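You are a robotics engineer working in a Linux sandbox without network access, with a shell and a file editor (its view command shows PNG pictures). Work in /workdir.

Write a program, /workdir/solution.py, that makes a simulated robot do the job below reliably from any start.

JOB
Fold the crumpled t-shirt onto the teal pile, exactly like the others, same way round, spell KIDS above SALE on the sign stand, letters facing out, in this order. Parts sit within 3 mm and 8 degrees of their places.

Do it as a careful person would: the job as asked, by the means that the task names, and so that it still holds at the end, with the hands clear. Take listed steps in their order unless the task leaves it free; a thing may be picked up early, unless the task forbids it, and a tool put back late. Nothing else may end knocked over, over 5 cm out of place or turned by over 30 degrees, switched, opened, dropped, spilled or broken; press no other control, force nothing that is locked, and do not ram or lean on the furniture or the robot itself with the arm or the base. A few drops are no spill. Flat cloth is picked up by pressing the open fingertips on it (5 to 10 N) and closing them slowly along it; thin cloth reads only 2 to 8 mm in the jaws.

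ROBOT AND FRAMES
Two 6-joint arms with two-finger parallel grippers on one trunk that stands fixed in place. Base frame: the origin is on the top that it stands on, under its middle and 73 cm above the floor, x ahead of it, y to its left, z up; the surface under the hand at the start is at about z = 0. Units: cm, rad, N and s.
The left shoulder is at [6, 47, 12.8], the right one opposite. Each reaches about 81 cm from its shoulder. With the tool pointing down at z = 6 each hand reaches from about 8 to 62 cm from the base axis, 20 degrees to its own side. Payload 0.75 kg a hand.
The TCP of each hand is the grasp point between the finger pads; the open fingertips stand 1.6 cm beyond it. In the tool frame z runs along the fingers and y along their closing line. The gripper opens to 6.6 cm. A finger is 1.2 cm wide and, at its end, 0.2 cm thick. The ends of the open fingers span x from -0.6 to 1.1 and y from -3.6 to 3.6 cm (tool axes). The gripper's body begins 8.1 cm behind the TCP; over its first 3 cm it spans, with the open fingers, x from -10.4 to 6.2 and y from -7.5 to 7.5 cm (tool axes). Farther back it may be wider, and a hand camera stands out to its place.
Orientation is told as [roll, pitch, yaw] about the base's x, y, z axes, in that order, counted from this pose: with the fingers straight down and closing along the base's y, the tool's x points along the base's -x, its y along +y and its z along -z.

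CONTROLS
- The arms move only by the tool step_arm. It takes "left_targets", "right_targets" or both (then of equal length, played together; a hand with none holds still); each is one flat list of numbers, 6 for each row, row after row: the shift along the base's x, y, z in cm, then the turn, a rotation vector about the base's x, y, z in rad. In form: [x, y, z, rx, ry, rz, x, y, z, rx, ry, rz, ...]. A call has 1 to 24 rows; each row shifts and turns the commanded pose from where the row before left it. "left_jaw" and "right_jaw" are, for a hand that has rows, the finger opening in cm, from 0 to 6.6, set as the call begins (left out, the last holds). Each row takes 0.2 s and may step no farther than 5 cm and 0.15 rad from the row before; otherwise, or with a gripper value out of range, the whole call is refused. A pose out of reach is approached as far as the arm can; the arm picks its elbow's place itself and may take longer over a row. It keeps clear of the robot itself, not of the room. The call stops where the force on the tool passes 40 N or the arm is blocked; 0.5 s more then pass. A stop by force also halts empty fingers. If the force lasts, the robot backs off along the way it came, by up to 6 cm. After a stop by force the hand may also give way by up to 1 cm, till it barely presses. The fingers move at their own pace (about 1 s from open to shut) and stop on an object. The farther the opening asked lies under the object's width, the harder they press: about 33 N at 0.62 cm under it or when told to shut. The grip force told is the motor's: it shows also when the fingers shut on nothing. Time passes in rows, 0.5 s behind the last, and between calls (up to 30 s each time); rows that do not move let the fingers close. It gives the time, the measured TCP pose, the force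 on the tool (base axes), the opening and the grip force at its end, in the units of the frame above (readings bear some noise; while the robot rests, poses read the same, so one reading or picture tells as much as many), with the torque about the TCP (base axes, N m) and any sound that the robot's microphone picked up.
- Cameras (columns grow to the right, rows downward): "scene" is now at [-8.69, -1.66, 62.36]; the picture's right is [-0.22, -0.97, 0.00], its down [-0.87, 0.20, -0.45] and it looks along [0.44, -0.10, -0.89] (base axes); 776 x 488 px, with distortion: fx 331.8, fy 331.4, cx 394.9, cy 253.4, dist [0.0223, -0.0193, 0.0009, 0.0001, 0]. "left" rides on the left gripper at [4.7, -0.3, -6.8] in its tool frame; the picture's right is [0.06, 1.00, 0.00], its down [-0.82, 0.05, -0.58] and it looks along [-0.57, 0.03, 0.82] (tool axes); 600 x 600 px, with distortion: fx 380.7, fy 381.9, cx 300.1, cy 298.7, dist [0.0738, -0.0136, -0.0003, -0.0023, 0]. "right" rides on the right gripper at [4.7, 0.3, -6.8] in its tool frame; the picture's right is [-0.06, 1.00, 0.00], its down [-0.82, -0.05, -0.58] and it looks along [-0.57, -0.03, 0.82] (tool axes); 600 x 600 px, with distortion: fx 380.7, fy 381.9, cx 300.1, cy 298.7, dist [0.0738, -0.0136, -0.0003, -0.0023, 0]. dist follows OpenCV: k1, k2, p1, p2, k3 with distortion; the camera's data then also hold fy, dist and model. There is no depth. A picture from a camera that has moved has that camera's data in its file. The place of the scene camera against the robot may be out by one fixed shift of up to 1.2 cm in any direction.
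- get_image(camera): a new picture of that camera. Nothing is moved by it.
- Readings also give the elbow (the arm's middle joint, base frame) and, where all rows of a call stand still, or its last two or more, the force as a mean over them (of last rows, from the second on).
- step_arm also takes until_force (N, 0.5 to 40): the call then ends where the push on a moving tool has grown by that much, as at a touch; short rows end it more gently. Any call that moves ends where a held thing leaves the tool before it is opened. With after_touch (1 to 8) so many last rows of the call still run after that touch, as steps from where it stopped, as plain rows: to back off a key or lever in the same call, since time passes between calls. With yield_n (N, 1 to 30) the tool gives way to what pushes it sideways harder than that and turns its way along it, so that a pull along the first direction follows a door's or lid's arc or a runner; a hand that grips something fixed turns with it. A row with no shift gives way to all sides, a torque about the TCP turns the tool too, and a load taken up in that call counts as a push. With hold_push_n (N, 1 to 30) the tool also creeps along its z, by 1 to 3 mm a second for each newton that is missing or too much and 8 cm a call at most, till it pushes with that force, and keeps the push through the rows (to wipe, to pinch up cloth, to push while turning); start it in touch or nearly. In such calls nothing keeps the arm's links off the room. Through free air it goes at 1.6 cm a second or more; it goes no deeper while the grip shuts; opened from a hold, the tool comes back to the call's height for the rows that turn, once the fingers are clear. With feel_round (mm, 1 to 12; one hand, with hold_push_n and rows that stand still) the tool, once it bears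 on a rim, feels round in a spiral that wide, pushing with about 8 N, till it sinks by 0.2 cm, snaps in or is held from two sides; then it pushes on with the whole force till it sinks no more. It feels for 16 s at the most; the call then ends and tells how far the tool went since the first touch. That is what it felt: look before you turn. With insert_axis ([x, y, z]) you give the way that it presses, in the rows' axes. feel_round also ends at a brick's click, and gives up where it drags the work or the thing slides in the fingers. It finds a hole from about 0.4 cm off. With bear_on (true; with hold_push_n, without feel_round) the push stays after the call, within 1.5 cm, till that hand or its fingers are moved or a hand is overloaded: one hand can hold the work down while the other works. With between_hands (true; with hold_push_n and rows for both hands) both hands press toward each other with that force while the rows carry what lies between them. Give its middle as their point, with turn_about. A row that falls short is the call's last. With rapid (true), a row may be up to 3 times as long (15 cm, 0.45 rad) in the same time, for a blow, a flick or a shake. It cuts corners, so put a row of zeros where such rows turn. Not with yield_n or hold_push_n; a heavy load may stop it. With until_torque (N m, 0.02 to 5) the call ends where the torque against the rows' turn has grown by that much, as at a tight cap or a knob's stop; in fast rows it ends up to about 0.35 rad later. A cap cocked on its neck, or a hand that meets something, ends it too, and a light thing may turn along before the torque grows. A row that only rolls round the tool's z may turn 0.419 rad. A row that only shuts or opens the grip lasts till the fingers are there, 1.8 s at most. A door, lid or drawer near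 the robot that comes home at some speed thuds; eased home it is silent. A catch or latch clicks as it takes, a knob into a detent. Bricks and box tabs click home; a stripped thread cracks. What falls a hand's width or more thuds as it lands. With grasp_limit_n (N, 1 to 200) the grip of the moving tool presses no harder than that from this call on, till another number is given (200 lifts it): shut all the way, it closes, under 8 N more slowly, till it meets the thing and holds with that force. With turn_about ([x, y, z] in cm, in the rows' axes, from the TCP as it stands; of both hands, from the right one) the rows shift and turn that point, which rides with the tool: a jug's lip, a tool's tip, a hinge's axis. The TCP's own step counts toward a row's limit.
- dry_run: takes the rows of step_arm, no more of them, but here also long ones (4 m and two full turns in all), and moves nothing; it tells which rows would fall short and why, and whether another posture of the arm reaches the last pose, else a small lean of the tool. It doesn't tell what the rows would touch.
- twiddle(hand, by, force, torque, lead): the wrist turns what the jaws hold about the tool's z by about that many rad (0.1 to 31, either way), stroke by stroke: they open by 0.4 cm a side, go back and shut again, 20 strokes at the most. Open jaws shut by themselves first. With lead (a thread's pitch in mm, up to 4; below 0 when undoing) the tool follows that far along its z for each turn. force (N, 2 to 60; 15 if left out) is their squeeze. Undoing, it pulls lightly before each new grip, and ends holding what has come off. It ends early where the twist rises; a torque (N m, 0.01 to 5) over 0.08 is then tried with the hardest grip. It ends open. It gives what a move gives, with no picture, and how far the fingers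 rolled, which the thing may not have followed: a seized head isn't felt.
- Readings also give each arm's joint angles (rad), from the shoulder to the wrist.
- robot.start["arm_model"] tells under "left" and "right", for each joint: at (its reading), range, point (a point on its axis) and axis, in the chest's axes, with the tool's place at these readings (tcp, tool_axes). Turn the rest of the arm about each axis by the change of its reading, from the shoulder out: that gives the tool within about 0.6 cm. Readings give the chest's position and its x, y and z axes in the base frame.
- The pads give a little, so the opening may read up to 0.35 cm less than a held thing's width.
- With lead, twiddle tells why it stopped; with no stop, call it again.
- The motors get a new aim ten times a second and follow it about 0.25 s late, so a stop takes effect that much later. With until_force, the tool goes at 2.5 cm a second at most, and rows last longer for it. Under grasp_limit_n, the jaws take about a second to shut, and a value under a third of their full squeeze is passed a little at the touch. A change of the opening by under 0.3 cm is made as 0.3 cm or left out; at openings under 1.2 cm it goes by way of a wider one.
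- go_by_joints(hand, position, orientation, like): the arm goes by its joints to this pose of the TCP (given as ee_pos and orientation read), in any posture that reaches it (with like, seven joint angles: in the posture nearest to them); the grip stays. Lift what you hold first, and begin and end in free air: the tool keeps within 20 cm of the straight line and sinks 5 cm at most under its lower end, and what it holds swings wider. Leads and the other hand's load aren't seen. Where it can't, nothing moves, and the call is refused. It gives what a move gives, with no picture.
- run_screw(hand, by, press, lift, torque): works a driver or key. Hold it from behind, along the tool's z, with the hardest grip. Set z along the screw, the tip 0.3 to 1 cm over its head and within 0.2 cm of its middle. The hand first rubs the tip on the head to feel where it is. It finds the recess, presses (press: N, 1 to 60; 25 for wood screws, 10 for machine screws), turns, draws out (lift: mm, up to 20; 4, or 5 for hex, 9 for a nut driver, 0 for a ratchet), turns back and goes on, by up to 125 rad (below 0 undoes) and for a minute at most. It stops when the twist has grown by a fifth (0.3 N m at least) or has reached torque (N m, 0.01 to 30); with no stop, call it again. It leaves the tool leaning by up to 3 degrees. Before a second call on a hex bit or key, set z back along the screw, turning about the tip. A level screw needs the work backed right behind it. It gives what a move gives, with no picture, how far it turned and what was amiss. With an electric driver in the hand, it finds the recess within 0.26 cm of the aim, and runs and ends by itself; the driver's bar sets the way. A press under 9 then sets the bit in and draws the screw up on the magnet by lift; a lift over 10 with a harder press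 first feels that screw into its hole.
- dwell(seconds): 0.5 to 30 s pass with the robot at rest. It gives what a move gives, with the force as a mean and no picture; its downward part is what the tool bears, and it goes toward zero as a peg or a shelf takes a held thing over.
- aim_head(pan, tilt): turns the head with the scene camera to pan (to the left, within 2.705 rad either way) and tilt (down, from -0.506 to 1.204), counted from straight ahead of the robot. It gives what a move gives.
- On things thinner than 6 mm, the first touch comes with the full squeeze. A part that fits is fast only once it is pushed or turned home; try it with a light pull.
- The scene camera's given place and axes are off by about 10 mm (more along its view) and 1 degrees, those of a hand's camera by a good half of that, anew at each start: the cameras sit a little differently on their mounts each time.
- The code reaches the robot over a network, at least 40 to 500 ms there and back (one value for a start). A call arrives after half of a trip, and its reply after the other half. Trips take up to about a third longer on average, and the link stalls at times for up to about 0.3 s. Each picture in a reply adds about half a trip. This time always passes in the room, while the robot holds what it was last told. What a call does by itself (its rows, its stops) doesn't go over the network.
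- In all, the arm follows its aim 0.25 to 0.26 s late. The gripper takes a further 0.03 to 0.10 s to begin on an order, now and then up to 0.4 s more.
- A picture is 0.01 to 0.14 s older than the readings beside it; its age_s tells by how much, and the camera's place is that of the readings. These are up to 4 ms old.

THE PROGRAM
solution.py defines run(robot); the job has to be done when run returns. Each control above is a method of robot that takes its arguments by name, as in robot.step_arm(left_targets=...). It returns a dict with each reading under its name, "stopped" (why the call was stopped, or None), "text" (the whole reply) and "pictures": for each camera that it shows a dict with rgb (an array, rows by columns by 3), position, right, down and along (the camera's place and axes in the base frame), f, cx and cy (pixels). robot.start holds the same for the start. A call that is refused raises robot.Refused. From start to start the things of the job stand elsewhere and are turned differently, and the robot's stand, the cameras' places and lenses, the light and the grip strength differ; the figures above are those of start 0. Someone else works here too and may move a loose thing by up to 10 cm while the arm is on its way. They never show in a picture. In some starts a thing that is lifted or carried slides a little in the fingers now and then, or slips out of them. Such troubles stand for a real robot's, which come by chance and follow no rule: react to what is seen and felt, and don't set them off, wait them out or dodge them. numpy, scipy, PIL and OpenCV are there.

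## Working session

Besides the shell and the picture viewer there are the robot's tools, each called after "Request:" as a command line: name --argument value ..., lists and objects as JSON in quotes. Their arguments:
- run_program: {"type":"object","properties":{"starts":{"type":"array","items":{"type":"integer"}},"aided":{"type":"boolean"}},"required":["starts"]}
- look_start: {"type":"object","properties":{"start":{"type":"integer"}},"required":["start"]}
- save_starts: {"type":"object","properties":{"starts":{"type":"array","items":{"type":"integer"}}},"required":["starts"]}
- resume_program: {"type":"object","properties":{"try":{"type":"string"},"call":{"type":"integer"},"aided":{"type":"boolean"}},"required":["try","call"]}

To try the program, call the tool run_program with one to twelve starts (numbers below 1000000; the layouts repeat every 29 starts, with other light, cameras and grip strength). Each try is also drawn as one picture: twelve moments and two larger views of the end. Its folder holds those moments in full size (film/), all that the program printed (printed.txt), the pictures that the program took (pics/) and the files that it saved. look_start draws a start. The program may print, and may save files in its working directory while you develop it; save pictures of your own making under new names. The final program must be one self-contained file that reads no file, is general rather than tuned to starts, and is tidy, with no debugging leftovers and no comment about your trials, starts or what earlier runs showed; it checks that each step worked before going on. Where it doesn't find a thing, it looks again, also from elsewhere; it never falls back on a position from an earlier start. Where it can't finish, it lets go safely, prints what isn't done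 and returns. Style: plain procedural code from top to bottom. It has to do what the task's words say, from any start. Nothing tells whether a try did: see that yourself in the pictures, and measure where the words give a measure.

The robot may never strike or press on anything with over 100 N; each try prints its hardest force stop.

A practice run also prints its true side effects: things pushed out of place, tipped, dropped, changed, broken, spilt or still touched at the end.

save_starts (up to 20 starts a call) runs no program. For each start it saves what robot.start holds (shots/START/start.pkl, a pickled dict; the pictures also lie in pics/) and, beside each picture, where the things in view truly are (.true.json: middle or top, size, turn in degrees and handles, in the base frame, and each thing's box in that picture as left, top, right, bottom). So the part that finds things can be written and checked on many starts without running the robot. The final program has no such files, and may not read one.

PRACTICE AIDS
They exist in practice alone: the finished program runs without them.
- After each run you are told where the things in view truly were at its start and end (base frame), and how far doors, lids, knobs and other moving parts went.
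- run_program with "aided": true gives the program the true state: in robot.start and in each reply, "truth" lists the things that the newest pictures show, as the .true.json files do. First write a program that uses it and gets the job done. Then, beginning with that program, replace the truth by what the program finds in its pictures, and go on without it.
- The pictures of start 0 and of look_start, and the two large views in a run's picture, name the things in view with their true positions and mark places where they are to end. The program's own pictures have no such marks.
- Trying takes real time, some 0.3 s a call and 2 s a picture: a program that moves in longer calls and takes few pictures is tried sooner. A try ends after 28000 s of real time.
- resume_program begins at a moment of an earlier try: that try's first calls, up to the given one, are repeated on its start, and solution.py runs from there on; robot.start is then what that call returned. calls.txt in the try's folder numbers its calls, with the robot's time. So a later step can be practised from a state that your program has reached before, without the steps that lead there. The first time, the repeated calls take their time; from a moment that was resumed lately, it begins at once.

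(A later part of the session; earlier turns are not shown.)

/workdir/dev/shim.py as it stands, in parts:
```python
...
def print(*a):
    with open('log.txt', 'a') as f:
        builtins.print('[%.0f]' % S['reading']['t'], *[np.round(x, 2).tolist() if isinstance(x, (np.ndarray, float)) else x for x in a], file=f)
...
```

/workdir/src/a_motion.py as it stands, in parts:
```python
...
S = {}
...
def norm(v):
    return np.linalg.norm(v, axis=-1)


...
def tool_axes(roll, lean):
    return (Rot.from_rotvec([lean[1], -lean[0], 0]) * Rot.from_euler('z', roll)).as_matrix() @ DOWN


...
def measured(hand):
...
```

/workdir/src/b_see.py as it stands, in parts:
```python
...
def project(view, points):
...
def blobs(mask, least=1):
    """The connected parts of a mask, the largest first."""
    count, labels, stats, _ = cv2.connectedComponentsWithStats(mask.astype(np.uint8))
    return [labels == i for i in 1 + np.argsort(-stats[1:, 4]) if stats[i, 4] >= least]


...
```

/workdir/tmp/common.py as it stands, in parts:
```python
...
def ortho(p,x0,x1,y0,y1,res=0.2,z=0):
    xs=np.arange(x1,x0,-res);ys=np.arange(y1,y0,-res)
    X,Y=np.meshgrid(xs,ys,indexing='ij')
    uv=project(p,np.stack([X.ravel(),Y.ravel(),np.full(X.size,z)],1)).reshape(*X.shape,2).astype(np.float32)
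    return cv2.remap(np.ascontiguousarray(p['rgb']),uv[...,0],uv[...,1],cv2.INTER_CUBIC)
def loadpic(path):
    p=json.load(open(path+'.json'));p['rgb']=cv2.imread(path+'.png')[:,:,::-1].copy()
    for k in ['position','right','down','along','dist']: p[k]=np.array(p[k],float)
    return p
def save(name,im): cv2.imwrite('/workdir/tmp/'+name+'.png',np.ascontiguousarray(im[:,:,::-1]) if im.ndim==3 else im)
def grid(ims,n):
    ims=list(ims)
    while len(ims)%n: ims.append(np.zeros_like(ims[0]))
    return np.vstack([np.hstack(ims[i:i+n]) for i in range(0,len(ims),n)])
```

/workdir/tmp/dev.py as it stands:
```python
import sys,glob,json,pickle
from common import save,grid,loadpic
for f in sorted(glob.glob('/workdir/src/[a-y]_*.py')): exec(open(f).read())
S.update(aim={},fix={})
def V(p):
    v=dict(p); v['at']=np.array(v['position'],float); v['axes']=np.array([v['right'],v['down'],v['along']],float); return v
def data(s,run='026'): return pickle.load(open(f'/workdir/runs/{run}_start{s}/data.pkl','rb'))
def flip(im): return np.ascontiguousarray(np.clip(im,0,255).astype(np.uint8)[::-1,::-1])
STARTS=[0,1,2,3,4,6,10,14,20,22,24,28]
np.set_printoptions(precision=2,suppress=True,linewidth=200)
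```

```bash
cd /workdir && cat tmp/common.py tmp/show.py tmp/top.py tmp/fit0.py dev/g1.py; ls runs; cat shots/0/pics/*scene*.true.json | head -c 3000
```

```text
import pickle, numpy as np, cv2, json
def Kd(p):
    return np.array([[p['f'],0,p['cx']],[0,p.get('fy',p['f']),p['cy']],[0,0,1.]]), np.array(p.get('dist',[0]*5),float)
def project(p,P):
    P=np.asarray(P,float).reshape(-1,3)
    R=np.array([p['right'],p['down'],p['along']],float)
    c=(P-np.array(p['position']))@R.T
    x=c[:,0]/c[:,2];y=c[:,1]/c[:,2]
    k1,k2,p1,p2,k3=p['dist']
    r2=x*x+y*y;rad=1+k1*r2+k2*r2*r2+k3*r2**3
    xd=x*rad+2*p1*x*y+p2*(r2+2*x*x);yd=y*rad+p1*(r2+2*y*y)+2*p2*x*y
    return np.stack([p['f']*xd+p['cx'],p['fy']*yd+p['cy']],1)
def ortho(p,x0,x1,y0,y1,res=0.2,z=0):
    xs=np.arange(x1,x0,-res);ys=np.arange(y1,y0,-res)
    X,Y=np.meshgrid(xs,ys,indexing='ij')
    uv=project(p,np.stack([X.ravel(),Y.ravel(),np.full(X.size,z)],1)).reshape(*X.shape,2).astype(np.float32)
    return cv2.remap(np.ascontiguousarray(p['rgb']),uv[...,0],uv[...,1],cv2.INTER_CUBIC)
def loadpic(path):
    p=json.load(open(path+'.json'));p['rgb']=cv2.imread(path+'.png')[:,:,::-1].copy()
    for k in ['position','right','down','along','dist']: p[k]=np.array(p[k],float)
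    return p
def save(name,im): cv2.imwrite('/workdir/tmp/'+name+'.png',np.ascontiguousarray(im[:,:,::-1]) if im.ndim==3 else im)
def grid(ims,n):
    ims=list(ims)
    while len(ims)%n: ims.append(np.zeros_like(ims[0]))
    return np.vstack([np.hstack(ims[i:i+n]) for i in range(0,len(ims),n)])
import sys,glob
from common import *
d=sys.argv[1]; 
if d=='last': d=sorted(glob.glob('/workdir/runs/*'))[-1]
else: d='/workdir/runs/'+d
cams=sys.argv[2].split(',') if len(sys.argv)>2 else ['scene']
a=int(sys.argv[3]) if len(sys.argv)>3 else 1
b=int(sys.argv[4]) if len(sys.argv)>4 else 9999
n=int(sys.argv[5]) if len(sys.argv)>5 else 3
W=1500//n; H=int(W*.66)
ims=[]
for f in sorted(glob.glob(d+'/pics/*.png'),key=lambda f:int(f.split('/')[-1].split('_')[0])):
    k,c=f.split('/')[-1][:-4].split('_')[:2]
    if c in cams and a<=int(k)<=b:
        im=cv2.imread(f)[:,:,::-1]
        if c=='scene': im=im[:,18:758]
        else: im=im[:396]
        im=cv2.resize(im,(W,H),interpolation=cv2.INTER_AREA)
        cv2.putText(im,k+c[0],(4,18),0,.6,(255,255,0),2); ims.append(im)
save('m',grid(ims,n))
import sys,glob
from common import *
d=sys.argv[1]
d=sorted(glob.glob('/workdir/runs/*'))[-1] if d=='last' else '/workdir/runs/'+d
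a=int(sys.argv[2]); res=float(sys.argv[3]) if len(sys.argv)>3 else .12
x0,x1,y0,y1=[float(v) for v in sys.argv[4].split(',')] if len(sys.argv)>4 else (4,62,-32,18)
ims=[]
for f in sorted(glob.glob(d+'/pics/*scene.png'),key=lambda f:int(f.split('/')[-1].split('_')[0]))[a:]:
    im=ortho(loadpic(f[:-4]),x0,x1,y0,y1,res,.5)
    for x in range(10,70,10): cv2.putText(im,'-'+str(x),(0,int((x1-x)/res)+4),0,.4,(255,255,0))
    for y in range(-60,70,10): cv2.putText(im,'|'+str(y),(int((y1-y)/res),10),0,.4,(255,255,0))
    ims.append(im)
save('m',grid(ims,min(len(ims),1600//im.shape[1])))
from common import *
from scipy.spatial.transform import Rotation as Rot
from scipy.ndimage import map_coordinates
from scipy.optimize import least_squares
import itertools
def stand(g):
    t0,hr,p,d,rw,dep,hd,top,L,D=g
    B=[((-L,-D,0),(L,D,t0)),((-L,D-dep,t0),(L,D,top-hr))]
    for y0,z in ((-D,t0),(D-dep,top-hr)):
        B+=[((-L,y0,z),(L,y0+rw,z+hr)),((-L,y0+dep-rw,z),(L,y0+dep,z+hr))]
        B+=[((k*p-d/2,y0+rw,z),(k*p+d/2,y0+dep-rw,z+hd)) for k in range(-2,3)]
    return np.array(B,float)
def layout(B,gap=.35):
    out=[]
    for i,(lo,hi) in enumerate(B):
        for a in range(3):
            n=max(1,int((hi-lo)[a]/gap))
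            for u,v in itertools.product((0,1),repeat=2):
                for t in (np.arange(n)+.5)/n:
                    f=np.zeros(3);f[a]=t;f[(a+1)%3]=u;f[(a+2)%3]=v
                    out.append((i,a,*f))
    return np.array(out)
def pts(B,Lo):
    i=Lo[:,0].astype(int)
    return B[i,0]+Lo[:,2:]*(B[i,1]-B[i,0]),np.eye(3)[Lo[:,1].astype(int)]
def inside(B,P): return ((P[:,None]>B[None,:,0])&(P[:,None]<B[None,:,1])).all(2).any(1)
def true_edges(B,P,D):
    U,V=np.roll(D,1,1),np.roll(D,2,1)
    return sum(inside(B,P+.02*(a*U+b*V)).astype(int) for a in(-1,1) for b in(-1,1))%2==1
def visible(B,P,eye):
    d=(eye-P)[:,None]
    a,b=(B[None,:,0]+.01-P[:,None])/d,(B[None,:,1]-.01-P[:,None])/d
    t0,t1=np.minimum(a,b).max(2),np.maximum(a,b).min(2)
    return ~((t1>np.maximum(t0,0))).any(1)
def place(q,P): return Rot.from_rotvec([q[3],q[4],0]).apply(Rot.from_euler('z',q[5]).apply(P))+q[:3]
def unplace(q,P): return Rot.from_euler('z',-q[5]).apply(Rot.from_rotvec([-q[3],-q[4],0]).apply(P-q[:3]))
def match(p,B,Lo,q,r,rim=False):
    P,D=pts(B,Lo);eye=unplace(q,p['position'])
    ok=true_edges(B,P,D)&visible(B,P,eye)
    uv=project(p,place(q,P));t=project(p,place(q,P+.1*D))-uv
    n=t[:,::-1]*[1,-1]/np.linalg.norm(t,axis=1)[:,None]
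    ok&=((uv>4)&(uv<595)).all(1)
    if rim:
        sil=np.zeros((600,600),np.uint8)
        for lo,hi in B:
            c=project(p,place(q,np.array(list(itertools.product(*zip(lo,hi))))))
            cv2.fillConvexPoly(sil,cv2.convexHull(c.astype(np.int32)),1)
        at=lambda w:map_coordinates(sil,w.T[::-1],order=0,mode='nearest').astype(int)
        side=at(uv-3*n)-at(uv+3*n);ok&=side!=0;n=n*np.where(side<0,-1,1)[:,None]
    s=np.arange(-r-1,r+1.5,.5)
    w=uv[:,None]+s[None,:,None]*n[:,None]
    G=np.log(cv2.GaussianBlur(p['rgb'].astype(np.float32).mean(2),(0,0),.8)+10)
    v=map_coordinates(G,[w[...,1],w[...,0]],order=1,mode='nearest')
    g=v[:,4:]-v[:,:-4];s=s[2:-2]
    g=g if rim else abs(g)
    k=(g*(1-.5*(s/r)**2)).argmax(1);ok&=g.max(1)>(.25 if rim else .06)
    return np.where(ok)[0],(uv+s[k][:,None]*n)[ok],n[ok]
def draw(p,B,Lo,q):
    im=(255*(p['rgb']/255.)**.6).astype(np.uint8);im=cv2.resize(im,None,fx=2,fy=2)
    P,D=pts(B,Lo);ok=true_edges(B,P,D)&visible(B,P,unplace(q,p['position']))
    for u in project(p,place(q,P[ok])): cv2.circle(im,tuple(int(v) for v in u*2+1),1,(0,255,0),-1)
    return im
if __name__=='__main__':
    g=np.array([.8,.5,3.2,.4,.5,3.6,.5,5.3,6.8,4.6]);B=stand(g);Lo=layout(B)
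    V=[]
    for s in (0,9,21):
        d=pickle.load(open(f'/workdir/runs/009_start{s}/data.pkl','rb'))
        t=[t for e in d for t in e['truth'] if t['name']=='sign stand'][0]
        for e in d:
            p={k:(np.array(v) if isinstance(v,(list,tuple)) else v) for k,v in e['left'].items()}
            q0=np.array([*t['centre'][:2],0,0,0,np.radians(t['yaw'])]);q=q0.copy()
            for r,rim in ((40,1),(30,1),(20,1),(10,1),(6,1),(4,0),(3,0)):
                i,w,n=match(p,B,Lo,q,r,rim);P=pts(B,Lo)[0][i]
                q=least_squares(lambda q:np.r_[((project(p,place(q,P))-w)*n).sum(1),(q-q0)*[.3,.3,.3,10,10,10]*r/4],q,loss='cauchy',f_scale=r/4).x
            V.append([p,q,q0,s])
    for it in range(6):
        M=[match(p,stand(g),Lo,q,4 if it<3 else 3) for p,q,_,_ in V]
        def res(x):
            P=pts(stand(np.r_[x[:7],5.3,6.8,4.6]),Lo)[0]
            return np.concatenate([((project(v[0],place(x[7+6*k:13+6*k],P[m[0]]))-m[1])*m[2]).sum(1) for k,(v,m) in enumerate(zip(V,M))])
        o=least_squares(res,np.r_[g[:7],np.concatenate([v[1] for v in V])],loss='cauchy',f_scale=1,max_nfev=6)
        g[:7]=o.x[:7]
        for k,v in enumerate(V): v[1]=o.x[7+6*k:13+6*k]
        print(g.round(2),np.median(abs(o.fun)))
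    for p,q,q0,s in V:
        eye=place(q0,unplace(q,p['position']))
        print(s,'stand seen-true',(q-q0)[:3].round(2),np.degrees(q-q0)[3:].round(1),'cam true-read',(eye-p['position']).round(2))
    save('m',grid([draw(V[k][0],stand(g),Lo,V[k][1])[:700,:1100][::,::] for k in (9,11,16,19)],2))

def run(robot):
    init(robot)
    D = []
    def grab(tag, cam):
        r = robot.get_image(camera=cam)
        D.append(dict(tag=tag, cam=cam, pic=r['pictures'][cam], truth=r.get('truth'), r={k: v for k, v in S['reading'].items() if k not in ('pictures', 'text')}))
        return r.get('truth')
    robot.aim_head(pan=0, tilt=.95)
    park()
    T = grab('park', 'scene')
    for x, w, z in ((52, 10, 14), (52, 10, 6), (36, 12, 16), (15, 12, 16), (15, 12, 6)):
        follow({h: [(x, w * SIDE[h] - 3, z, 0, 0, -.6 * SIDE[h])] for h in HANDS}, jaw=0)
        show('cal', *HANDS)
        if z < 10 or x == 36:
            grab('cal', 'scene')
        if z < 10: rise(HANDS, 16)
    st = [t for t in T if t['name'] == 'sign stand'][0]
    tr = [t for t in T if t['name'] == 'letter tray'][0]
    bl = [t for t in T if t['name'] == 'letter block']
    yaw = np.radians(st['yaw'])
    c = np.array(st['centre'][:2]); t = np.array(tr['centre'][:2])
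    roll = roll_for(LEFT, c, yaw + PI / 2)
    follow({LEFT: [(*c, 20, roll)], RIGHT: [(t[0] - 2, t[1], 22, 0)]}, jaw=OPEN)
    grab('high', 'left'); grab('high', 'right')
    follow({LEFT: [(*c, 12, roll)], RIGHT: [(t[0] - 2, t[1], 15, 0, .4, 0)]})
    grab('mid', 'left'); grab('mid', 'right')
    for k, (u, v, z) in enumerate(((-4.8, 2.8, 9.5), (4.8, 2.8, 9.5), (-1.6, -2.8, 8), (4.8, -2.8, 8))):
        b = bl[2 * k]
        p = c + turned([u, v], yaw)
        q = b['centre'][:2]
        follow({LEFT: [(*p, z, roll)], RIGHT: [(*q, 8, roll_for(RIGHT, q, np.radians(b['yaw']) + PI / 2))]}, jaw=4.4)
        show('before', *HANDS)
        settle(HANDS, .1, 1)
        show('after1', *HANDS)
        settle(HANDS, .1, 1)
        show('after2', *HANDS)
        grab('low', 'left'); grab('low', 'right')
        rise(HANDS, 11)
    park()
    pickle.dump(D, open('data.pkl', 'wb'))
003_start4
004_start4
005_start0
005_start1
005_start3
005_start7
006_start7
007_start7
008_start7
009_start0
009_start21
009_start9
010_start7
011_start7
012_start7
013_start7
014_start7
015_start7
016_start7
017_start7
018_start7
019_start7
020_start7
021_start7
022_start7
023_start7
024_start7
025_start7
026_start0
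026_start1
026_start10
026_start14
026_start2
026_start20
026_start22
026_start24
026_start28
026_start3
026_start4
026_start6
{"time_s": 0.0, "things": [{"name": "teal t-shirt", "centre": [30.2, 1.9, 3.0], "corners": [[32.0, 11.5, 0.3], [21.4, 0.5, 0.9], [30.1, -9.0, 1.1], [41.6, 5.9, 0.8]], "top_z": 9.8, "own_corners": [[31.0, -5.2, 0.2], [30.4, 0.3, 0.1], [40.4, 5.5, 0.1], [22.7, -4.1, 0.1]], "lies_open": 0.2, "neck": [32.9, 10.6, 0.4], "box": [294, 183, 392, 259]}, {"name": "sign stand", "centre": [34.4, 29.4, 2.7], "size": [13.6, 9.2, 5.3], "yaw": 163.0, "tilt": 0, "foot_top_z": [0.0, 5.3], "box": [173, 189, 241, 261]}, {"name": "letter block", "centre": [39.9, -30.4, 2.0], "size": [2.4, 2.2, 3.0], "yaw": -87.0, "tilt": 0, "foot_top_z": [0.5, 3.5], "box": [465, 152, 480, 170]}, {"name": "letter block", "centre": [33.1, -35.6, 2.0], "size": [2.4, 2.2, 3.0], "yaw": -87.0, "tilt": 0, "foot_top_z": [0.5, 3.5], "box": [495, 172, 513, 189]}, {"name": "letter block", "centre": [39.9, -40.8, 2.0], "size": [2.4, 2.2, 3.0], "yaw": -99.0, "tilt": 0, "foot_top_z": [0.5, 3.5], "box": [508, 146, 523, 163]}, {"name": "letter block", "centre": [33.1, -25.2, 2.0], "size": [2.4, 2.2, 3.0], "yaw": -83.0, "tilt": 0, "foot_top_z": [0.5, 3.5], "box": [452, 179, 468, 197]}, {"name": "letter block", "centre": [27.0, -39.8, 1.5], "size": [2.4, 2.2, 3.0], "yaw": -26.0, "tilt": 0, "foot_top_z": [0.0, 3.0], "box": [523, 192, 539, 209]}, {"name": "letter block", "centre": [39.3, -36.9, 2.0], "size": [2.4, 2.2, 3.0], "yaw": -88.0, "tilt": 0, "foot_top_z": [0.5, 3.5], "box": [492, 151, 509, 167]}, {"name": "letter block", "centre": [33.1, -30.4, 2.0], "size": [2.4, 2.2, 3.0], "yaw": -99.0, "tilt": 0, "foot_top_z": [0.5, 3.5], "box": [475, 176, 490, 193]}, {"name": "letter block", "centre": [39.9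, -25.2, 2.0], "size": [2.4, 2.2, 3.0], "yaw": -99.0, "tilt": 0, "foot_top_z": [0.5, 3.5], "box": [445, 157, 458, 173]}, {"name": "letter tray", "centre": [36.5, -33.0, 0.6], "size": [22.0, 14.0, 1.1], "yaw": -90.0, "tilt": 0, "foot_top_z": [0.0, 1.1], "box": [434, 145, 542, 208]}, {"name": "orange shorts", "centre": [56.7, -37.9, 3.6], "corners": [[65.6, -25.4, 2.1], [49.9, -23.0, 5.0], [51.0, -47.3, 1.9], [66.6, -49.9, 1.4]], "top_z": 9.9, "own_corners": [[61.5, -41.9, 0.5], [59.5, -30.9, 0.5], [61.8, -29.2, 3.0], [65.8, -42.2, 0.9]], "lies_open": 0.19, "neck": [57.5, -29.4, 4.9], "box": [422, 64, 530, 134]}, {"name": "sorting tub", "centre": [56.5, -37.0, 3.0], "size": [29.0, 22.0, 6.0], "yaw": -90.0, "tilt": 0, "foot_top_z": [0.0, 6.0], "box": [414, 61, 552, 152]}]}
```

View /workdir/start0/pics/000_scene.png

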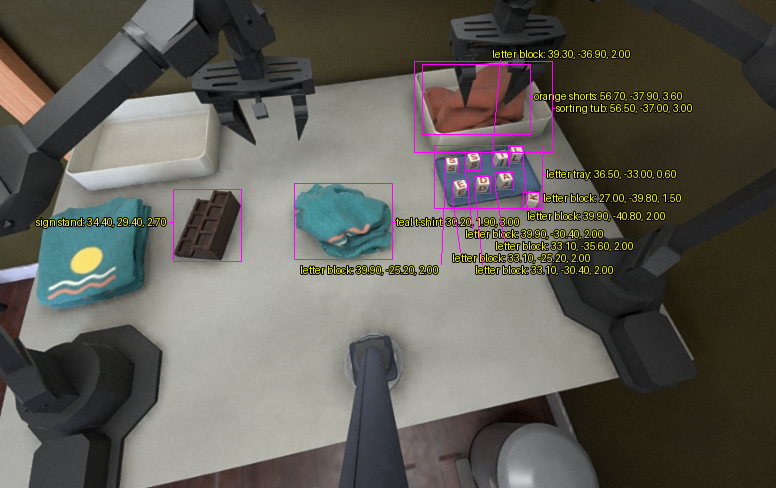

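```bash
cd /workdir/tmp && cat > t.py <<'E'
from common import *
import glob
ims=[]
for r in ['006','007','008','010','011','012','013','014','015','016','017','018']:
    fs=sorted(glob.glob(f'/workdir/runs/{r}_start7/pics/*scene.png'),key=lambda f:int(f.split('/')[-1].split('_')[0]))
    im=ortho(loadpic(fs[-1][:-4]),2,66,-36,26,.25,.5)
    cv2.putText(im,r,(4,14),0,.5,(255,255,0),1); ims.append(im)
save('m',grid(ims,6))
E
python t.py; cd ../dev; for f in e3 e4 e5 e6 e7 e8 e9; do echo "## $f"; cat $f.py; done
```

```text
## e3

def run(robot):
    init(robot)
    t = shirt()
    k = np.array(t['own_corners'][3][:2]) + [-.5, 2.0]
    roll = pinch('right', k, 0.)
    pl = [30, 20, 45]; pr = [30, -20, 45]
    move(left=([24, 22, 35], natural('left', [24, 22, 35], 0, .5)), right=([30, -15, 30], natural('right', [30, -15, 30], roll, .5)))
    move(left=([30, 20, 48], down(-1., .9, -.9)), right=([30, -22, 48], down(1., .9, .9)))
    show('up', 'left'); show('up', 'right')
    shirt()
    move(left=([48, 16, 43], down(-.7, .9, -.7)), right=([48, -29, 43], down(.7, .9, .7)))
    show('up', 'left'); show('up', 'right')
    shirt()
    move(left=([42, 16, 28], down(-.7, .5, -.7)), right=([42, -29, 28], down(.7, .5, .7)))
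    move(left=([12, 16, 4], down(-1.3, .0, -.7)), right=([12, -29, 4], down(1.3, .0, .7)))
    show('low', 'left'); show('low', 'right')
    move(left=(None, None), right=(None, None), jaw=5)
    move(left=([12, 20, 20], None), right=([12, -33, 20], None))
    move(left=([25, 40, 25], down()), right=([25, -40, 25], down()))
    shirt()
## e4

def run(robot):
    init(robot)
    Y = np.pi / 2
    pinch2({'left': [43, 3.0], 'right': [41.2, -24.5]}, {'left': Y, 'right': Y})
    move(left=nat('left', [36, 4, 25], Y), right=nat('right', [36, -24, 25], Y))
    move(left=nat('left', [20, 6, 48], Y), right=nat('right', [20, -22, 48], Y))
    show('up', 'left'); show('up', 'right')
    shirt()
    move(left=nat('left', [12, 6, 46], Y), right=nat('right', [12, -22, 46], Y))
    move(left=nat('left', [14, 6, 36], Y), right=nat('right', [14, -22, 36], Y), step=2.5)
    shirt()
    move(left=nat('left', [46, 6, 5], Y), right=nat('right', [46, -22, 5], Y), step=2.5)
    move(left=nat('left', [49, 6, 2.5], Y), right=nat('right', [49, -22, 2.5], Y), step=2.5)
    show('low', 'left'); show('low', 'right')
    move(left=(None, None), right=(None, None), jaw=5)
    move(left=nat('left', [48, 10, 15], Y), right=nat('right', [48, -26, 15], Y))
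    park()
    shirt()
## e5

def run(robot):
    init(robot)
    yaws = {'left': -Y, 'right': Y}
    pinch({'left': [16.8, 3.5], 'right': [16., -19.5]}, yaws, look=True)
    c = -7.
    def both(l, w=11.3):
        return {'left': [(x, c + w, z) for x, z in l], 'right': [(x, c - w, z) for x, z in l]}
    carry(both([(20, 15), (35, 42), (48, 43)]), yaws)
    show('up', 'left', 'right')
    shirt()
    carry(both([(48, 40), (42, 32), (16, 6), (12, 2.6)]), yaws, step=2.5)
    show('low', 'left', 'right')
    move(**still(yaws), jaw=4)
    carry(both([(12, 14)]), yaws)
    park()
    shirt()
## e6

def dry(h, poses):
    rows = []
    last = pose(h)
    for p, R in poses:
        rows.append(np.r_[p - last[0], Rot.from_matrix(R @ last[1].T).as_rotvec()])
        last = (p, R)
    return S['robot'].dry_run(**{h + '_targets': [float(v) for v in np.concatenate(rows)]})

def run(robot):
    import re
    init(robot)
    park()
    first = abs(robot.start['left_ee_pos'][0] - 34.16) < .1
    if first:
        for yaw in (0, -45, -90, -135, 45):
            for z in (2, 20, 45):
                out = []
                for y in (24, 16, 8, 0, -8, -16, -24):
                    xs = np.arange(26, 2, -1.)
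                    r = dry('left', [nat('left', [x, y, z], np.radians(yaw)) for x in xs])
                    m = re.search(r'row (\d+)', r['text'])
                    out.append(int(xs[int(m.group(1)) - 1]) if m else 0)
                    if z == 2 and y == 0 and yaw == 0: print(r)
                print(yaw, z, out)
    data = []
    for x, y, z, yaw in [(33, -33, 20, 0), (33, -40, 14, 0), (36, -36, 12, 60), (36, -36, 12, -60), (38, -36, 12, 120), (36, -38, 9, 0), (30, -30, 18, -30)]:
        move(right=nat('right', (x, y, z), np.radians(yaw)), left=nat('left', (x, 26, z + 3), np.radians(-yaw)))
        pr = pic('right'); t = S['truth']; pl = pic('left')
        data.append(dict(r={k: v for k, v in S['r'].items() if k != 'pictures'}, right=pr, left=pl, truth=t + S['truth']))
    pickle.dump(data, open('data.pkl', 'wb'))
## e7

def run(robot):
    init(robot)
    yaws = {'left': 0, 'right': 0}
    pinch({'left': [48.6, 7.3], 'right': [49.6, -20.3]}, yaws)
    c = -7.
    def both(l, w=13.7):
        return {'left': [(x, c + w, z) for x, z in l], 'right': [(x, c - w, z) for x, z in l]}
    carry(both([(44, 20), (36, 47)]), yaws)
    carry(both([(36, 50), (36, 45), (36, 50), (36, 45)]), yaws, step=5)
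    shirt()
    carry(both([(17.5, 44), (21, 40), (46, 8), (52, 3)]), yaws, step=5)
    show('low', 'left', 'right')
    move(**still(yaws), jaw=4)
    carry(both([(52, 14)]), yaws)
    park()
    shirt()
## e8

def run(robot):
    init(robot)
    H = ('left', 'right')
    c = -7.
    def both(l, w=13.7):
        return {'left': [(x, c + w, z) for x, z in l], 'right': [(x, c - w, z) for x, z in l]}
    path(both([(18, 44), (22, 40), (47, 8), (54, 3)]), step=4.9, turn=.149)
    show('low', *H)
    rest(H, jaw=4)
    lift(H, 10)
    park()
    shirt()
## e9

def run(robot):
    init(robot)
    H = ('left', 'right')
    c = -7.; f = 9.85
    pinch({'left': (52.5, 7.3), 'right': (26, 12.)}, {'left': 0, 'right': 0}, jaw=4)
    path({'left': arc((52.5, 7.3), (52.5, 2 * (c + f) - 5.3), k=.6), 'right': arc((26, 12), (26, 2 * (c + f) - 10))})
    show('low', *H)
    pic('left'); pic('right')
    rest(H, jaw=2.5)
    lift(H, 8)
    park()
    shirt()
    H = ('right',)
    pinch({'right': (26, -25.7)}, {'right': 0}, jaw=4)
    path({'right': arc((26, -25.7), (26, 2 * (c - f) + 23.7))})
    rest(H, jaw=2.5)
    lift(H, 8)
    shirt()
    pinch({'right': (51.5, -22)}, {'right': 0}, jaw=4)
    path({'right': arc((51.5, -22), (51.5, 2 * (c - f) + 20), k=.6)})
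    rest(H, jaw=2.5)
    lift(H, 8)
    park()
    shirt()
```

View /workdir/tmp/m.png

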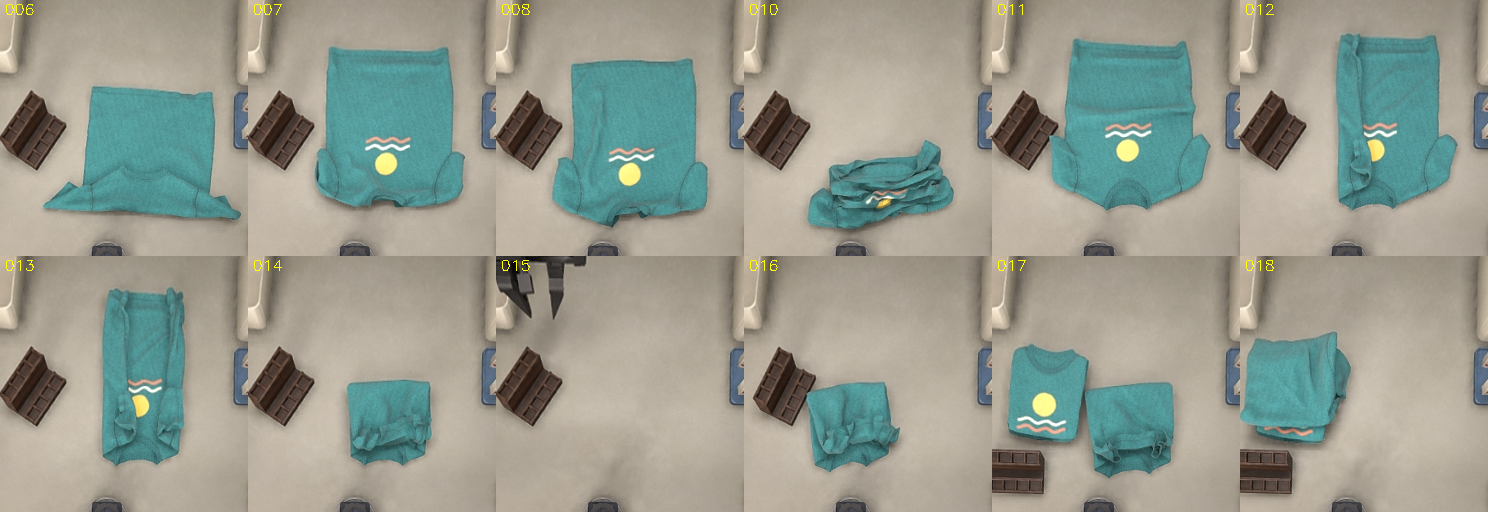

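```bash
cd /workdir/tmp && cat > t.py <<'E'
from dev import *
ims=[]
for s in (0,3):
    D=data(s)
    L=[d for d in D if d['cam']=='left']; R=[d for d in D if d['cam']=='right']
    ims+=[cv2.resize(flip(d['pic']['rgb']),(300,300),interpolation=cv2.INTER_AREA) for d in [L[0],L[1],L[2],R[1],R[2]]]
save('m',grid(ims,5))
import pickle
st=pickle.load(open('/workdir/shots/0/start.pkl','rb'))
for j in st['arm_model']['left']['joints'] if 'joints' in st['arm_model']['left'] else st['arm_model']['left']: print(j)
E
python t.py
```

```text
at
range
point
axis
slides
tcp
tool_axes
```

View /workdir/tmp/m.png

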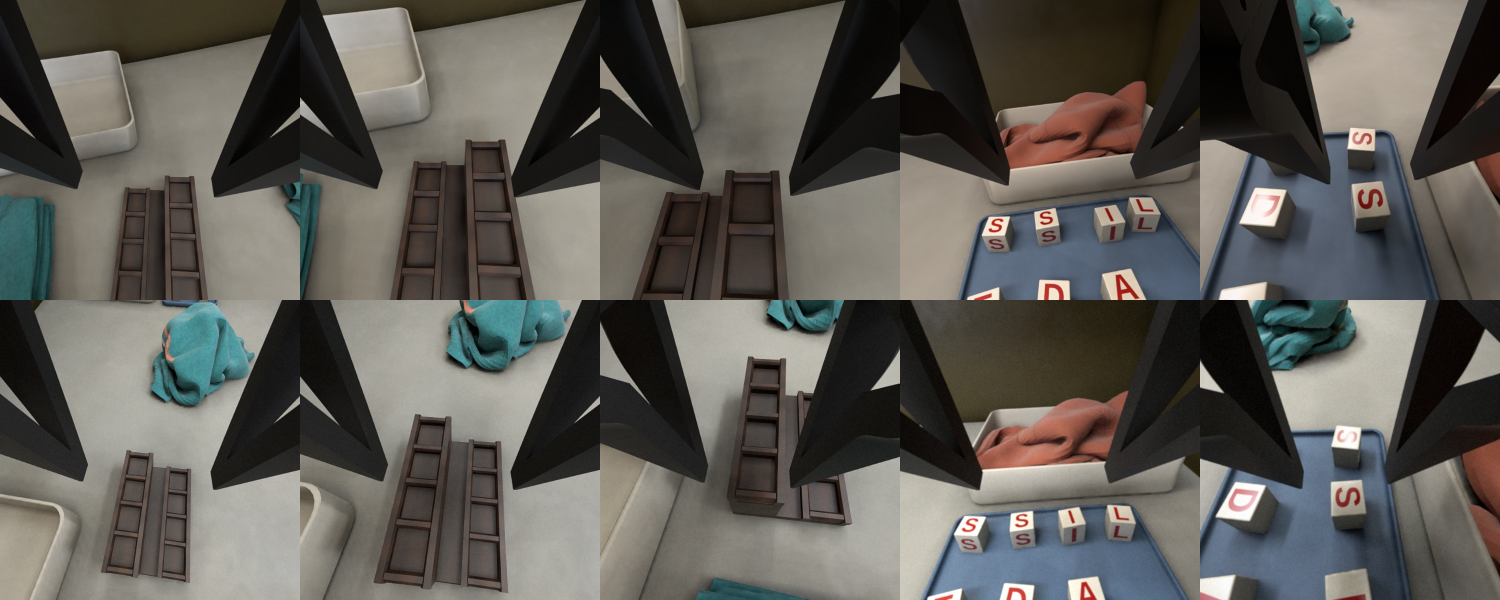

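```bash
cd /workdir/tmp && cat > t.py <<'E'
from dev import *
st=pickle.load(open('/workdir/shots/0/start.pkl','rb'))
print(np.array(st['arm_model']['left']['range']).round(2).tolist())
ims=[]
for s in (0,3):
    D=data(s)
    for d in [[d for d in D if d['cam']=='left'][0],[d for d in D if d['cam']=='right'][0]][:1+(s==9)]:
        v=V(d['pic']); h=d['cam']; S['reading']=d['r']; m=measured(h); A=tool_axes(m[3],m[4:])
        im=(255*(v['rgb']/255.)**.5).astype(np.uint8); im=cv2.resize(im,None,fx=4,fy=4,interpolation=cv2.INTER_CUBIC)
        w=d['r'][h+'_width']; print(w, (v['at']-m[:3])@A)
        for y in (-w/2,w/2):
            for x in (-.6,.6):
                for z in (0,1.6):
                    p=project(v,m[:3]+A@[x,y,z]); cv2.circle(im,tuple(int(t) for t in p*4),3,(0,255,0) if z else (255,0,0),-1)
        ims.append(cv2.resize(flip(im[700:1400,400:2200]),None,fx=.8,fy=.8))
save('m',grid(ims,1))
for s in range(29):
    T=json.load(open(glob.glob(f'/workdir/shots/{s}/pics/*scene*.true.json')[0]))['things']
    tr=[t for t in T if t['name']=='letter tray'][0]
    B=[t for t in T if t['name']=='letter block']
    odd=[(round(b['centre'][0]-tr['centre'][0],1),round(b['centre'][1]-tr['centre'][1],1),b['centre'][2],b['yaw'],b['tilt']) for b in B if abs(b['yaw']+90)>15 or b['centre'][2]!=2]
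    P=np.array([b['centre'][:2] for b in B]); d=norm(P[:,None]-P)+99*np.eye(len(P))
    print(s,tr['centre'][:2],tr['yaw'],len(B),'min %.1f'%d.min(),odd)
E
python t.py
```

```text
[[-3.05, 3.05], [-1.82, 1.22], [0.0, 0.0], [0.03, 3.11], [-3.05, 3.05], [-1.83, 2.2], [-3.05, 3.05]]
6.6 [ 4.71 -0.29 -6.85]
6.58 [ 4.69 -0.32 -6.86]
0 [36.5, -33.0] -90.0 8 min 3.9 [(-9.5, -6.8, 1.5, -26.0, 0)]
1 [36.5, -38.0] -90.0 8 min 4.0 [(0.6, 2.3, 2.0, -10.0, 0), (-11.4, -7.0, 1.5, -104.0, 0), (4.6, 3.5, 2.0, 168.0, 0)]
2 [36.5, -38.0] -90.0 8 min 4.7 [(1.8, 2.9, 2.0, -72.0, 0), (-10.6, -3.1, 1.5, -35.0, 0), (1.2, -1.8, 2.0, 96.0, 0)]
3 [36.5, -38.0] -90.0 8 min 5.2 [(-8.7, -5.1, 1.5, -61.0, 0)]
4 [36.5, -43.0] -90.0 8 min 4.0 [(-11.6, -5.5, 1.5, 22.0, 0), (0.6, -2.5, 2.0, -132.0, 0), (-4.9, 2.7, 2.0, -120.0, 0)]
5 [36.5, -33.0] -90.0 8 min 5.1 [(-5.0, -2.2, 2.0, 96.0, 0)]
6 [36.5, -43.0] -90.0 8 min 5.2 [(-11.4, -5.3, 1.5, 51.0, 0)]
7 [36.5, -43.0] -90.0 8 min 4.5 [(1.2, 1.3, 2.0, 80.0, 0), (-10.8, -7.7, 1.5, -174.0, 0)]
8 [35.8, -36.1] -85.0 8 min 5.1 [(-11.2, -5.9, 1.5, 103.0, 0)]
9 [36.5, -38.0] -90.0 8 min 5.2 [(-10.9, 1.7, 1.5, 43.0, 0)]
10 [36.5, -33.0] -90.0 8 min 5.2 [(-10.9, -2.7, 1.5, 48.0, 0), (-5.0, 2.3, 2.0, -23.0, 0)]
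11 [36.5, -33.0] -90.0 8 min 4.7 [(-10.9, 0.7, 1.5, -73.0, 0), (-1.9, 1.9, 2.0, 84.0, 0)]
12 [36.5, -33.0] -90.0 8 min 5.2 [(-10.0, -0.1, 1.5, -10.0, 0)]
13 [36.5, -38.0] -90.0 8 min 5.2 [(-11.2, -0.2, 1.5, -114.0, 0)]
14 [36.5, -33.0] -90.0 8 min 4.0 [(-1.1, -3.5, 2.0, -107.0, 0)]
15 [36.5, -38.0] -90.0 8 min 4.6 [(4.7, 3.4, 2.0, -32.0, 0), (-11.1, 1.8, 1.5, -174.0, 0), (4.2, -1.2, 2.0, -110.0, 0)]
16 [35.1, -41.4] -90.0 8 min 4.1 [(-8.7, -3.2, 1.5, 115.0, 0), (0.7, -2.1, 2.0, 44.0, 0)]
17 [36.5, -33.0] -90.0 8 min 4.5 [(-0.8, -1.1, 2.0, 2.0, 0)]
18 [36.5, -43.0] -90.0 8 min 5.2 [(-9.7, -0.9, 1.5, 32.0, 0)]
19 [35.4, -34.4] -94.0 8 min 4.1 [(-10.6, -1.6, 1.5, -82.0, 0), (-0.4, 3.0, 2.0, 39.0, 0)]
20 [31.5, -38.0] -90.0 8 min 5.2 [(-11.3, 1.5, 1.5, 123.0, 0)]
21 [36.5, -33.0] -90.0 8 min 5.2 [(-11.3, 0.9, 1.5, 20.0, 0)]
22 [36.4, -33.2] -92.0 8 min 5.1 [(-10.3, -0.4, 1.5, 100.0, 0)]
23 [36.5, -33.0] -90.0 8 min 5.2 [(-10.3, -1.0, 1.5, -130.0, 0)]
24 [35.7, -41.6] -88.0 8 min 4.7 [(-1.3, 3.1, 2.0, 129.0, 0)]
25 [36.5, -33.0] -90.0 8 min 5.2 [(-11.3, -1.1, 1.5, -5.0, 0)]
26 [36.5, -43.0] -90.0 8 min 5.2 [(-10.8, -8.0, 1.5, -146.0, 0), (-4.4, 1.7, 2.0, 122.0, 0)]
27 [36.1, -32.6] -88.0 8 min 5.2 []
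28 [36.5, -43.0] -90.0 8 min 4.1 [(1.1, 3.1, 2.0, 37.0, 0), (-0.6, -1.8, 2.0, 63.0, 0), (-11.7, -6.8, 1.5, -142.0, 0)]
```

View /workdir/tmp/m.png

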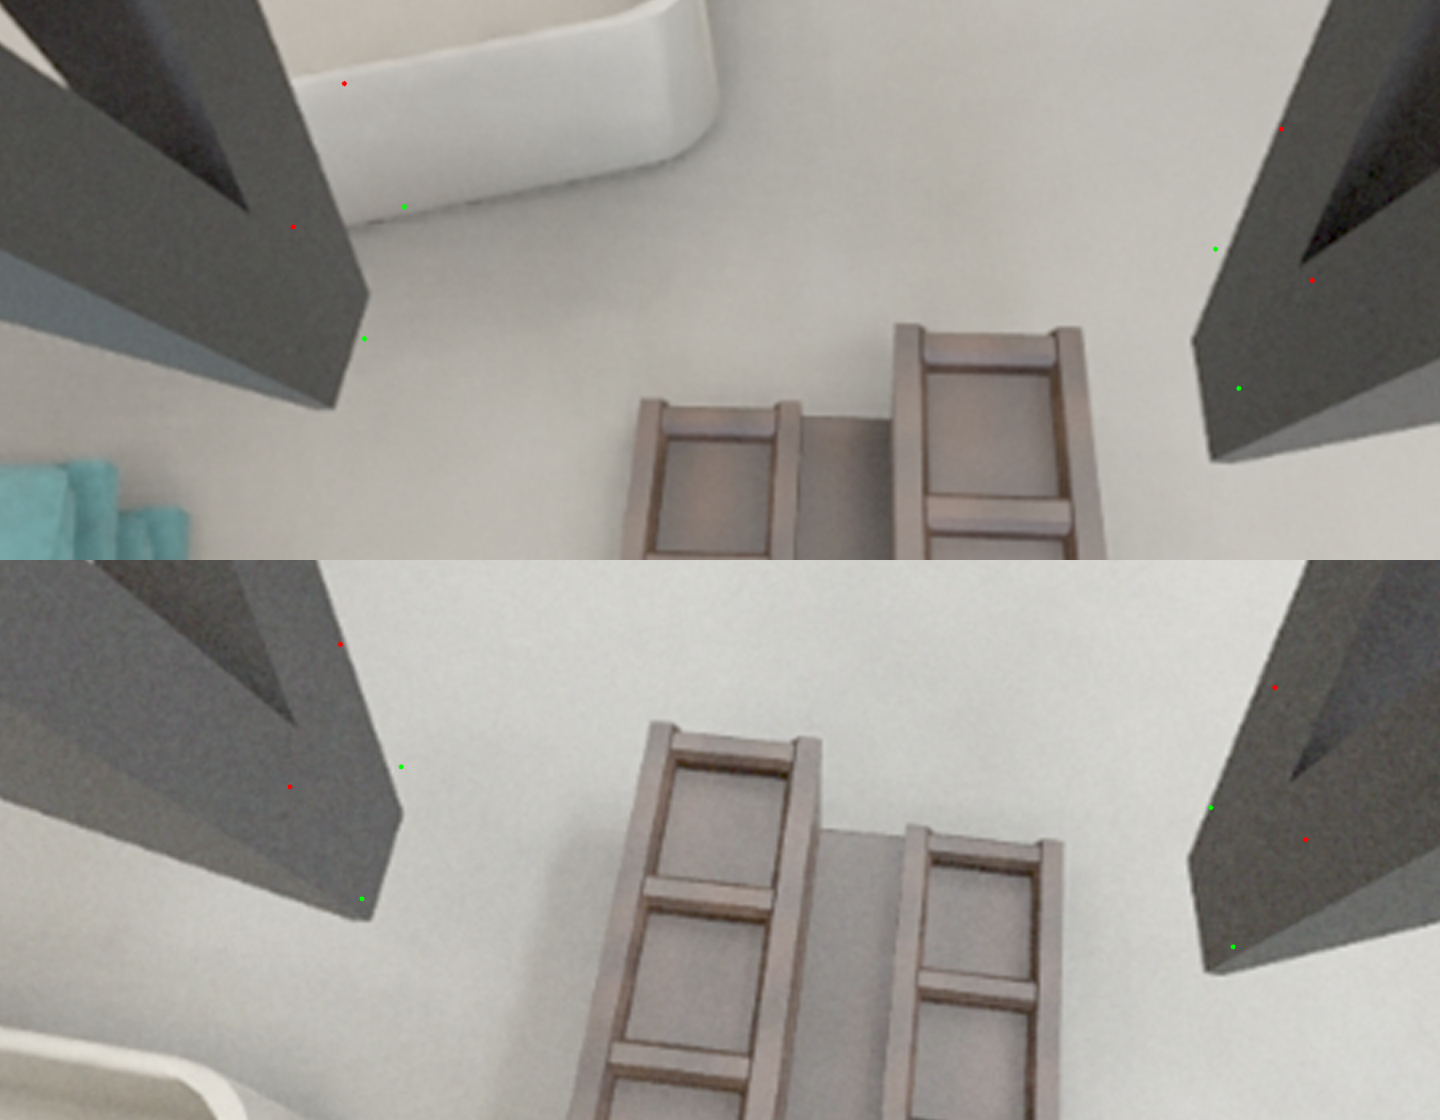

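```bash
cd /workdir/tmp && cat > t.py <<'E'
from dev import *
def corners(v):
    g=cv2.GaussianBlur(v['rgb'].astype(np.float32).mean(2),(0,0),.8)
    out=[]
    for y in (-1,1):
        p=project(v,v['P']+v['A']@[0,y*v['w']/2,1.6])
        inner=project(v,v['P']+v['A']@[0,y*(v['w']/2-1),1.6])-p; inner/=norm(inner)
        low=project(v,v['P']+v['A']@[1,y*v['w']/2,1.6])-p; low/=norm(low)
        x0,y0=(p-55).astype(int); pat=g[y0:y0+110,x0:x0+110]
        lo,hi=np.percentile(pat,[8,70])
        m=blobs(pat<(lo+hi)/2)[0]
        P=np.argwhere(m)[:,::-1]+[x0,y0]
        for d in (low+.9*inner,inner-.2*low):
            r=P@d; out.append(P[r>r.max()-.7].mean(0))
    return np.array(out)
R=[]
for s in STARTS:
    for d in data(s):
        if d['cam']=='scene': continue
        v=V(d['pic']); h=d['cam']; S['reading']=d['r']; m=measured(h); v.update(P=m[:3],A=tool_axes(m[3],m[4:]),w=d['r'][h+'_width'])
        c=corners(v)
        # backproject to plane z=1.6 in tool frame
        pts=[]
        for px in c:
            f=lambda q:project(v,v['P']+v['A']@[q[0],q[1],1.6])-px
            pts.append(least_squares(f,[0,0]).x)
        R.append((s,h=='left',v['w']>5,*np.ravel(pts)))
R=np.array(R,float)
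for big in (1,0):
    M=[]
    for s in STARTS:
        for h in (0,1):
            r=R[(R[:,0]==s)&(R[:,1]==h)&(R[:,2]==big),3:]
            M.append(np.median(r,0) if not big else r[1-h])
            if big: print(s,h,M[-1],abs(r[0]-r[1]).max().round(2))
    M=np.array(M); print('median',np.median(M,0),'mean',M.mean(0),'std',M.std(0)); print(np.median(M[::2],0),np.median(M[1::2],0))
E
python t.py
```

```text
0 0 [-0.82 -2.39 -1.72 -2.25  0.67  2.05 -1.59  2.31] 1.51
0 1 [ 1.18 -3.03  0.24 -3.03  1.17  3.38 -0.84  2.03] 1.29
1 0 [ 1.36 -1.69 -1.69 -2.22  1.16  1.85 -1.5   2.  ] 1.59
1 1 [ 0.51 -3.21 -0.5  -3.19  0.59  3.52 -0.44  3.52] 1.88
2 0 [-0.8  -2.08 -1.47 -2.18  0.1   3.75 -0.93  3.39] 0.55
2 1 [ 0.48 -3.71 -0.58 -3.7   0.42  3.49 -0.69  3.49] 0.09
3 0 [ 0.76 -2.74 -0.94 -2.1   0.72  3.49 -1.64  3.33] 1.74
3 1 [ 0.81 -3.08 -0.13 -3.08  0.79  3.18 -0.14  3.16] 0.09
4 0 [-0.42 -2.07 -1.1  -2.18 -0.46  2.   -1.48  2.06] 2.19
4 1 [ 0.24 -3.72 -0.83 -3.69  0.23  3.49 -0.84  3.5 ] 0.12
6 0 [-0.19 -2.   -0.74 -2.08  0.58  2.97 -0.47  2.96] 1.2
6 1 [ 1.36 -3.84  0.61 -3.85  1.45  2.78  0.61  2.78] 1.9
10 0 [ 1.39 -1.68 -1.17 -2.1   0.85  3.07 -1.48  1.98] 0.84
10 1 [ 1.39 -3.09  0.44 -3.09  1.39  3.09  0.47  3.09] 0.1
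14 0 [ 0.85 -3.34 -1.11 -2.14  0.9   3.19 -0.06  3.2 ] 1.58
14 1 [ 0.17 -3.64 -0.77 -3.65  0.17  2.53 -0.78  2.53] 1.22
20 0 [ 0.26 -3.09 -1.74 -2.21  0.28  3.76 -1.59  3.  ] 1.08
20 1 [ 0.11 -2.9  -0.93 -2.92  0.06  3.62 -0.95  3.59] 1.98
22 0 [ 0.52 -2.46 -1.37 -2.19 -0.86  2.   -1.51  2.04] 2.37
22 1 [ 0.26 -3.65 -0.81 -3.67  0.2   3.36 -0.91  3.39] 1.71
24 0 [-0.97 -2.1  -1.7  -2.22 -0.81  1.96 -1.51  2.  ] 2.34
24 1 [ 0.6  -3.39 -0.36 -3.39  1.48  3.83 -0.43  3.16] 0.85
28 0 [-0.12 -1.99 -1.72 -2.25  1.5   1.84 -1.52  2.03] 1.8
28 1 [ 0.41 -3.33 -0.65 -3.36  0.29  3.46 -0.74  3.48] 0.97
median [ 0.45 -3.06 -0.88 -2.59  0.58  3.18 -0.88  3.05] mean [ 0.39 -2.84 -0.86 -2.78  0.54  2.99 -0.87  2.84] std [0.69 0.68 0.67 0.64 0.65 0.67 0.64 0.6 ]
[ 0.07 -2.09 -1.42 -2.19  0.62  2.51 -1.5   2.19] [ 0.49 -3.36 -0.54 -3.37  0.5   3.42 -0.71  3.27]
median [ 0.7  -2.28 -0.7  -2.21  0.97  2.   -0.47  2.06] mean [ 0.77 -2.27 -0.64 -2.21  0.98  1.94 -0.46  1.95] std [0.41 0.39 0.36 0.43 0.3  0.51 0.52 0.48]
[ 0.7  -2.47 -0.67 -2.44  0.78  2.14 -0.58  2.21] [ 0.77 -2.21 -0.73 -2.12  1.18  1.96 -0.34  1.98]
```

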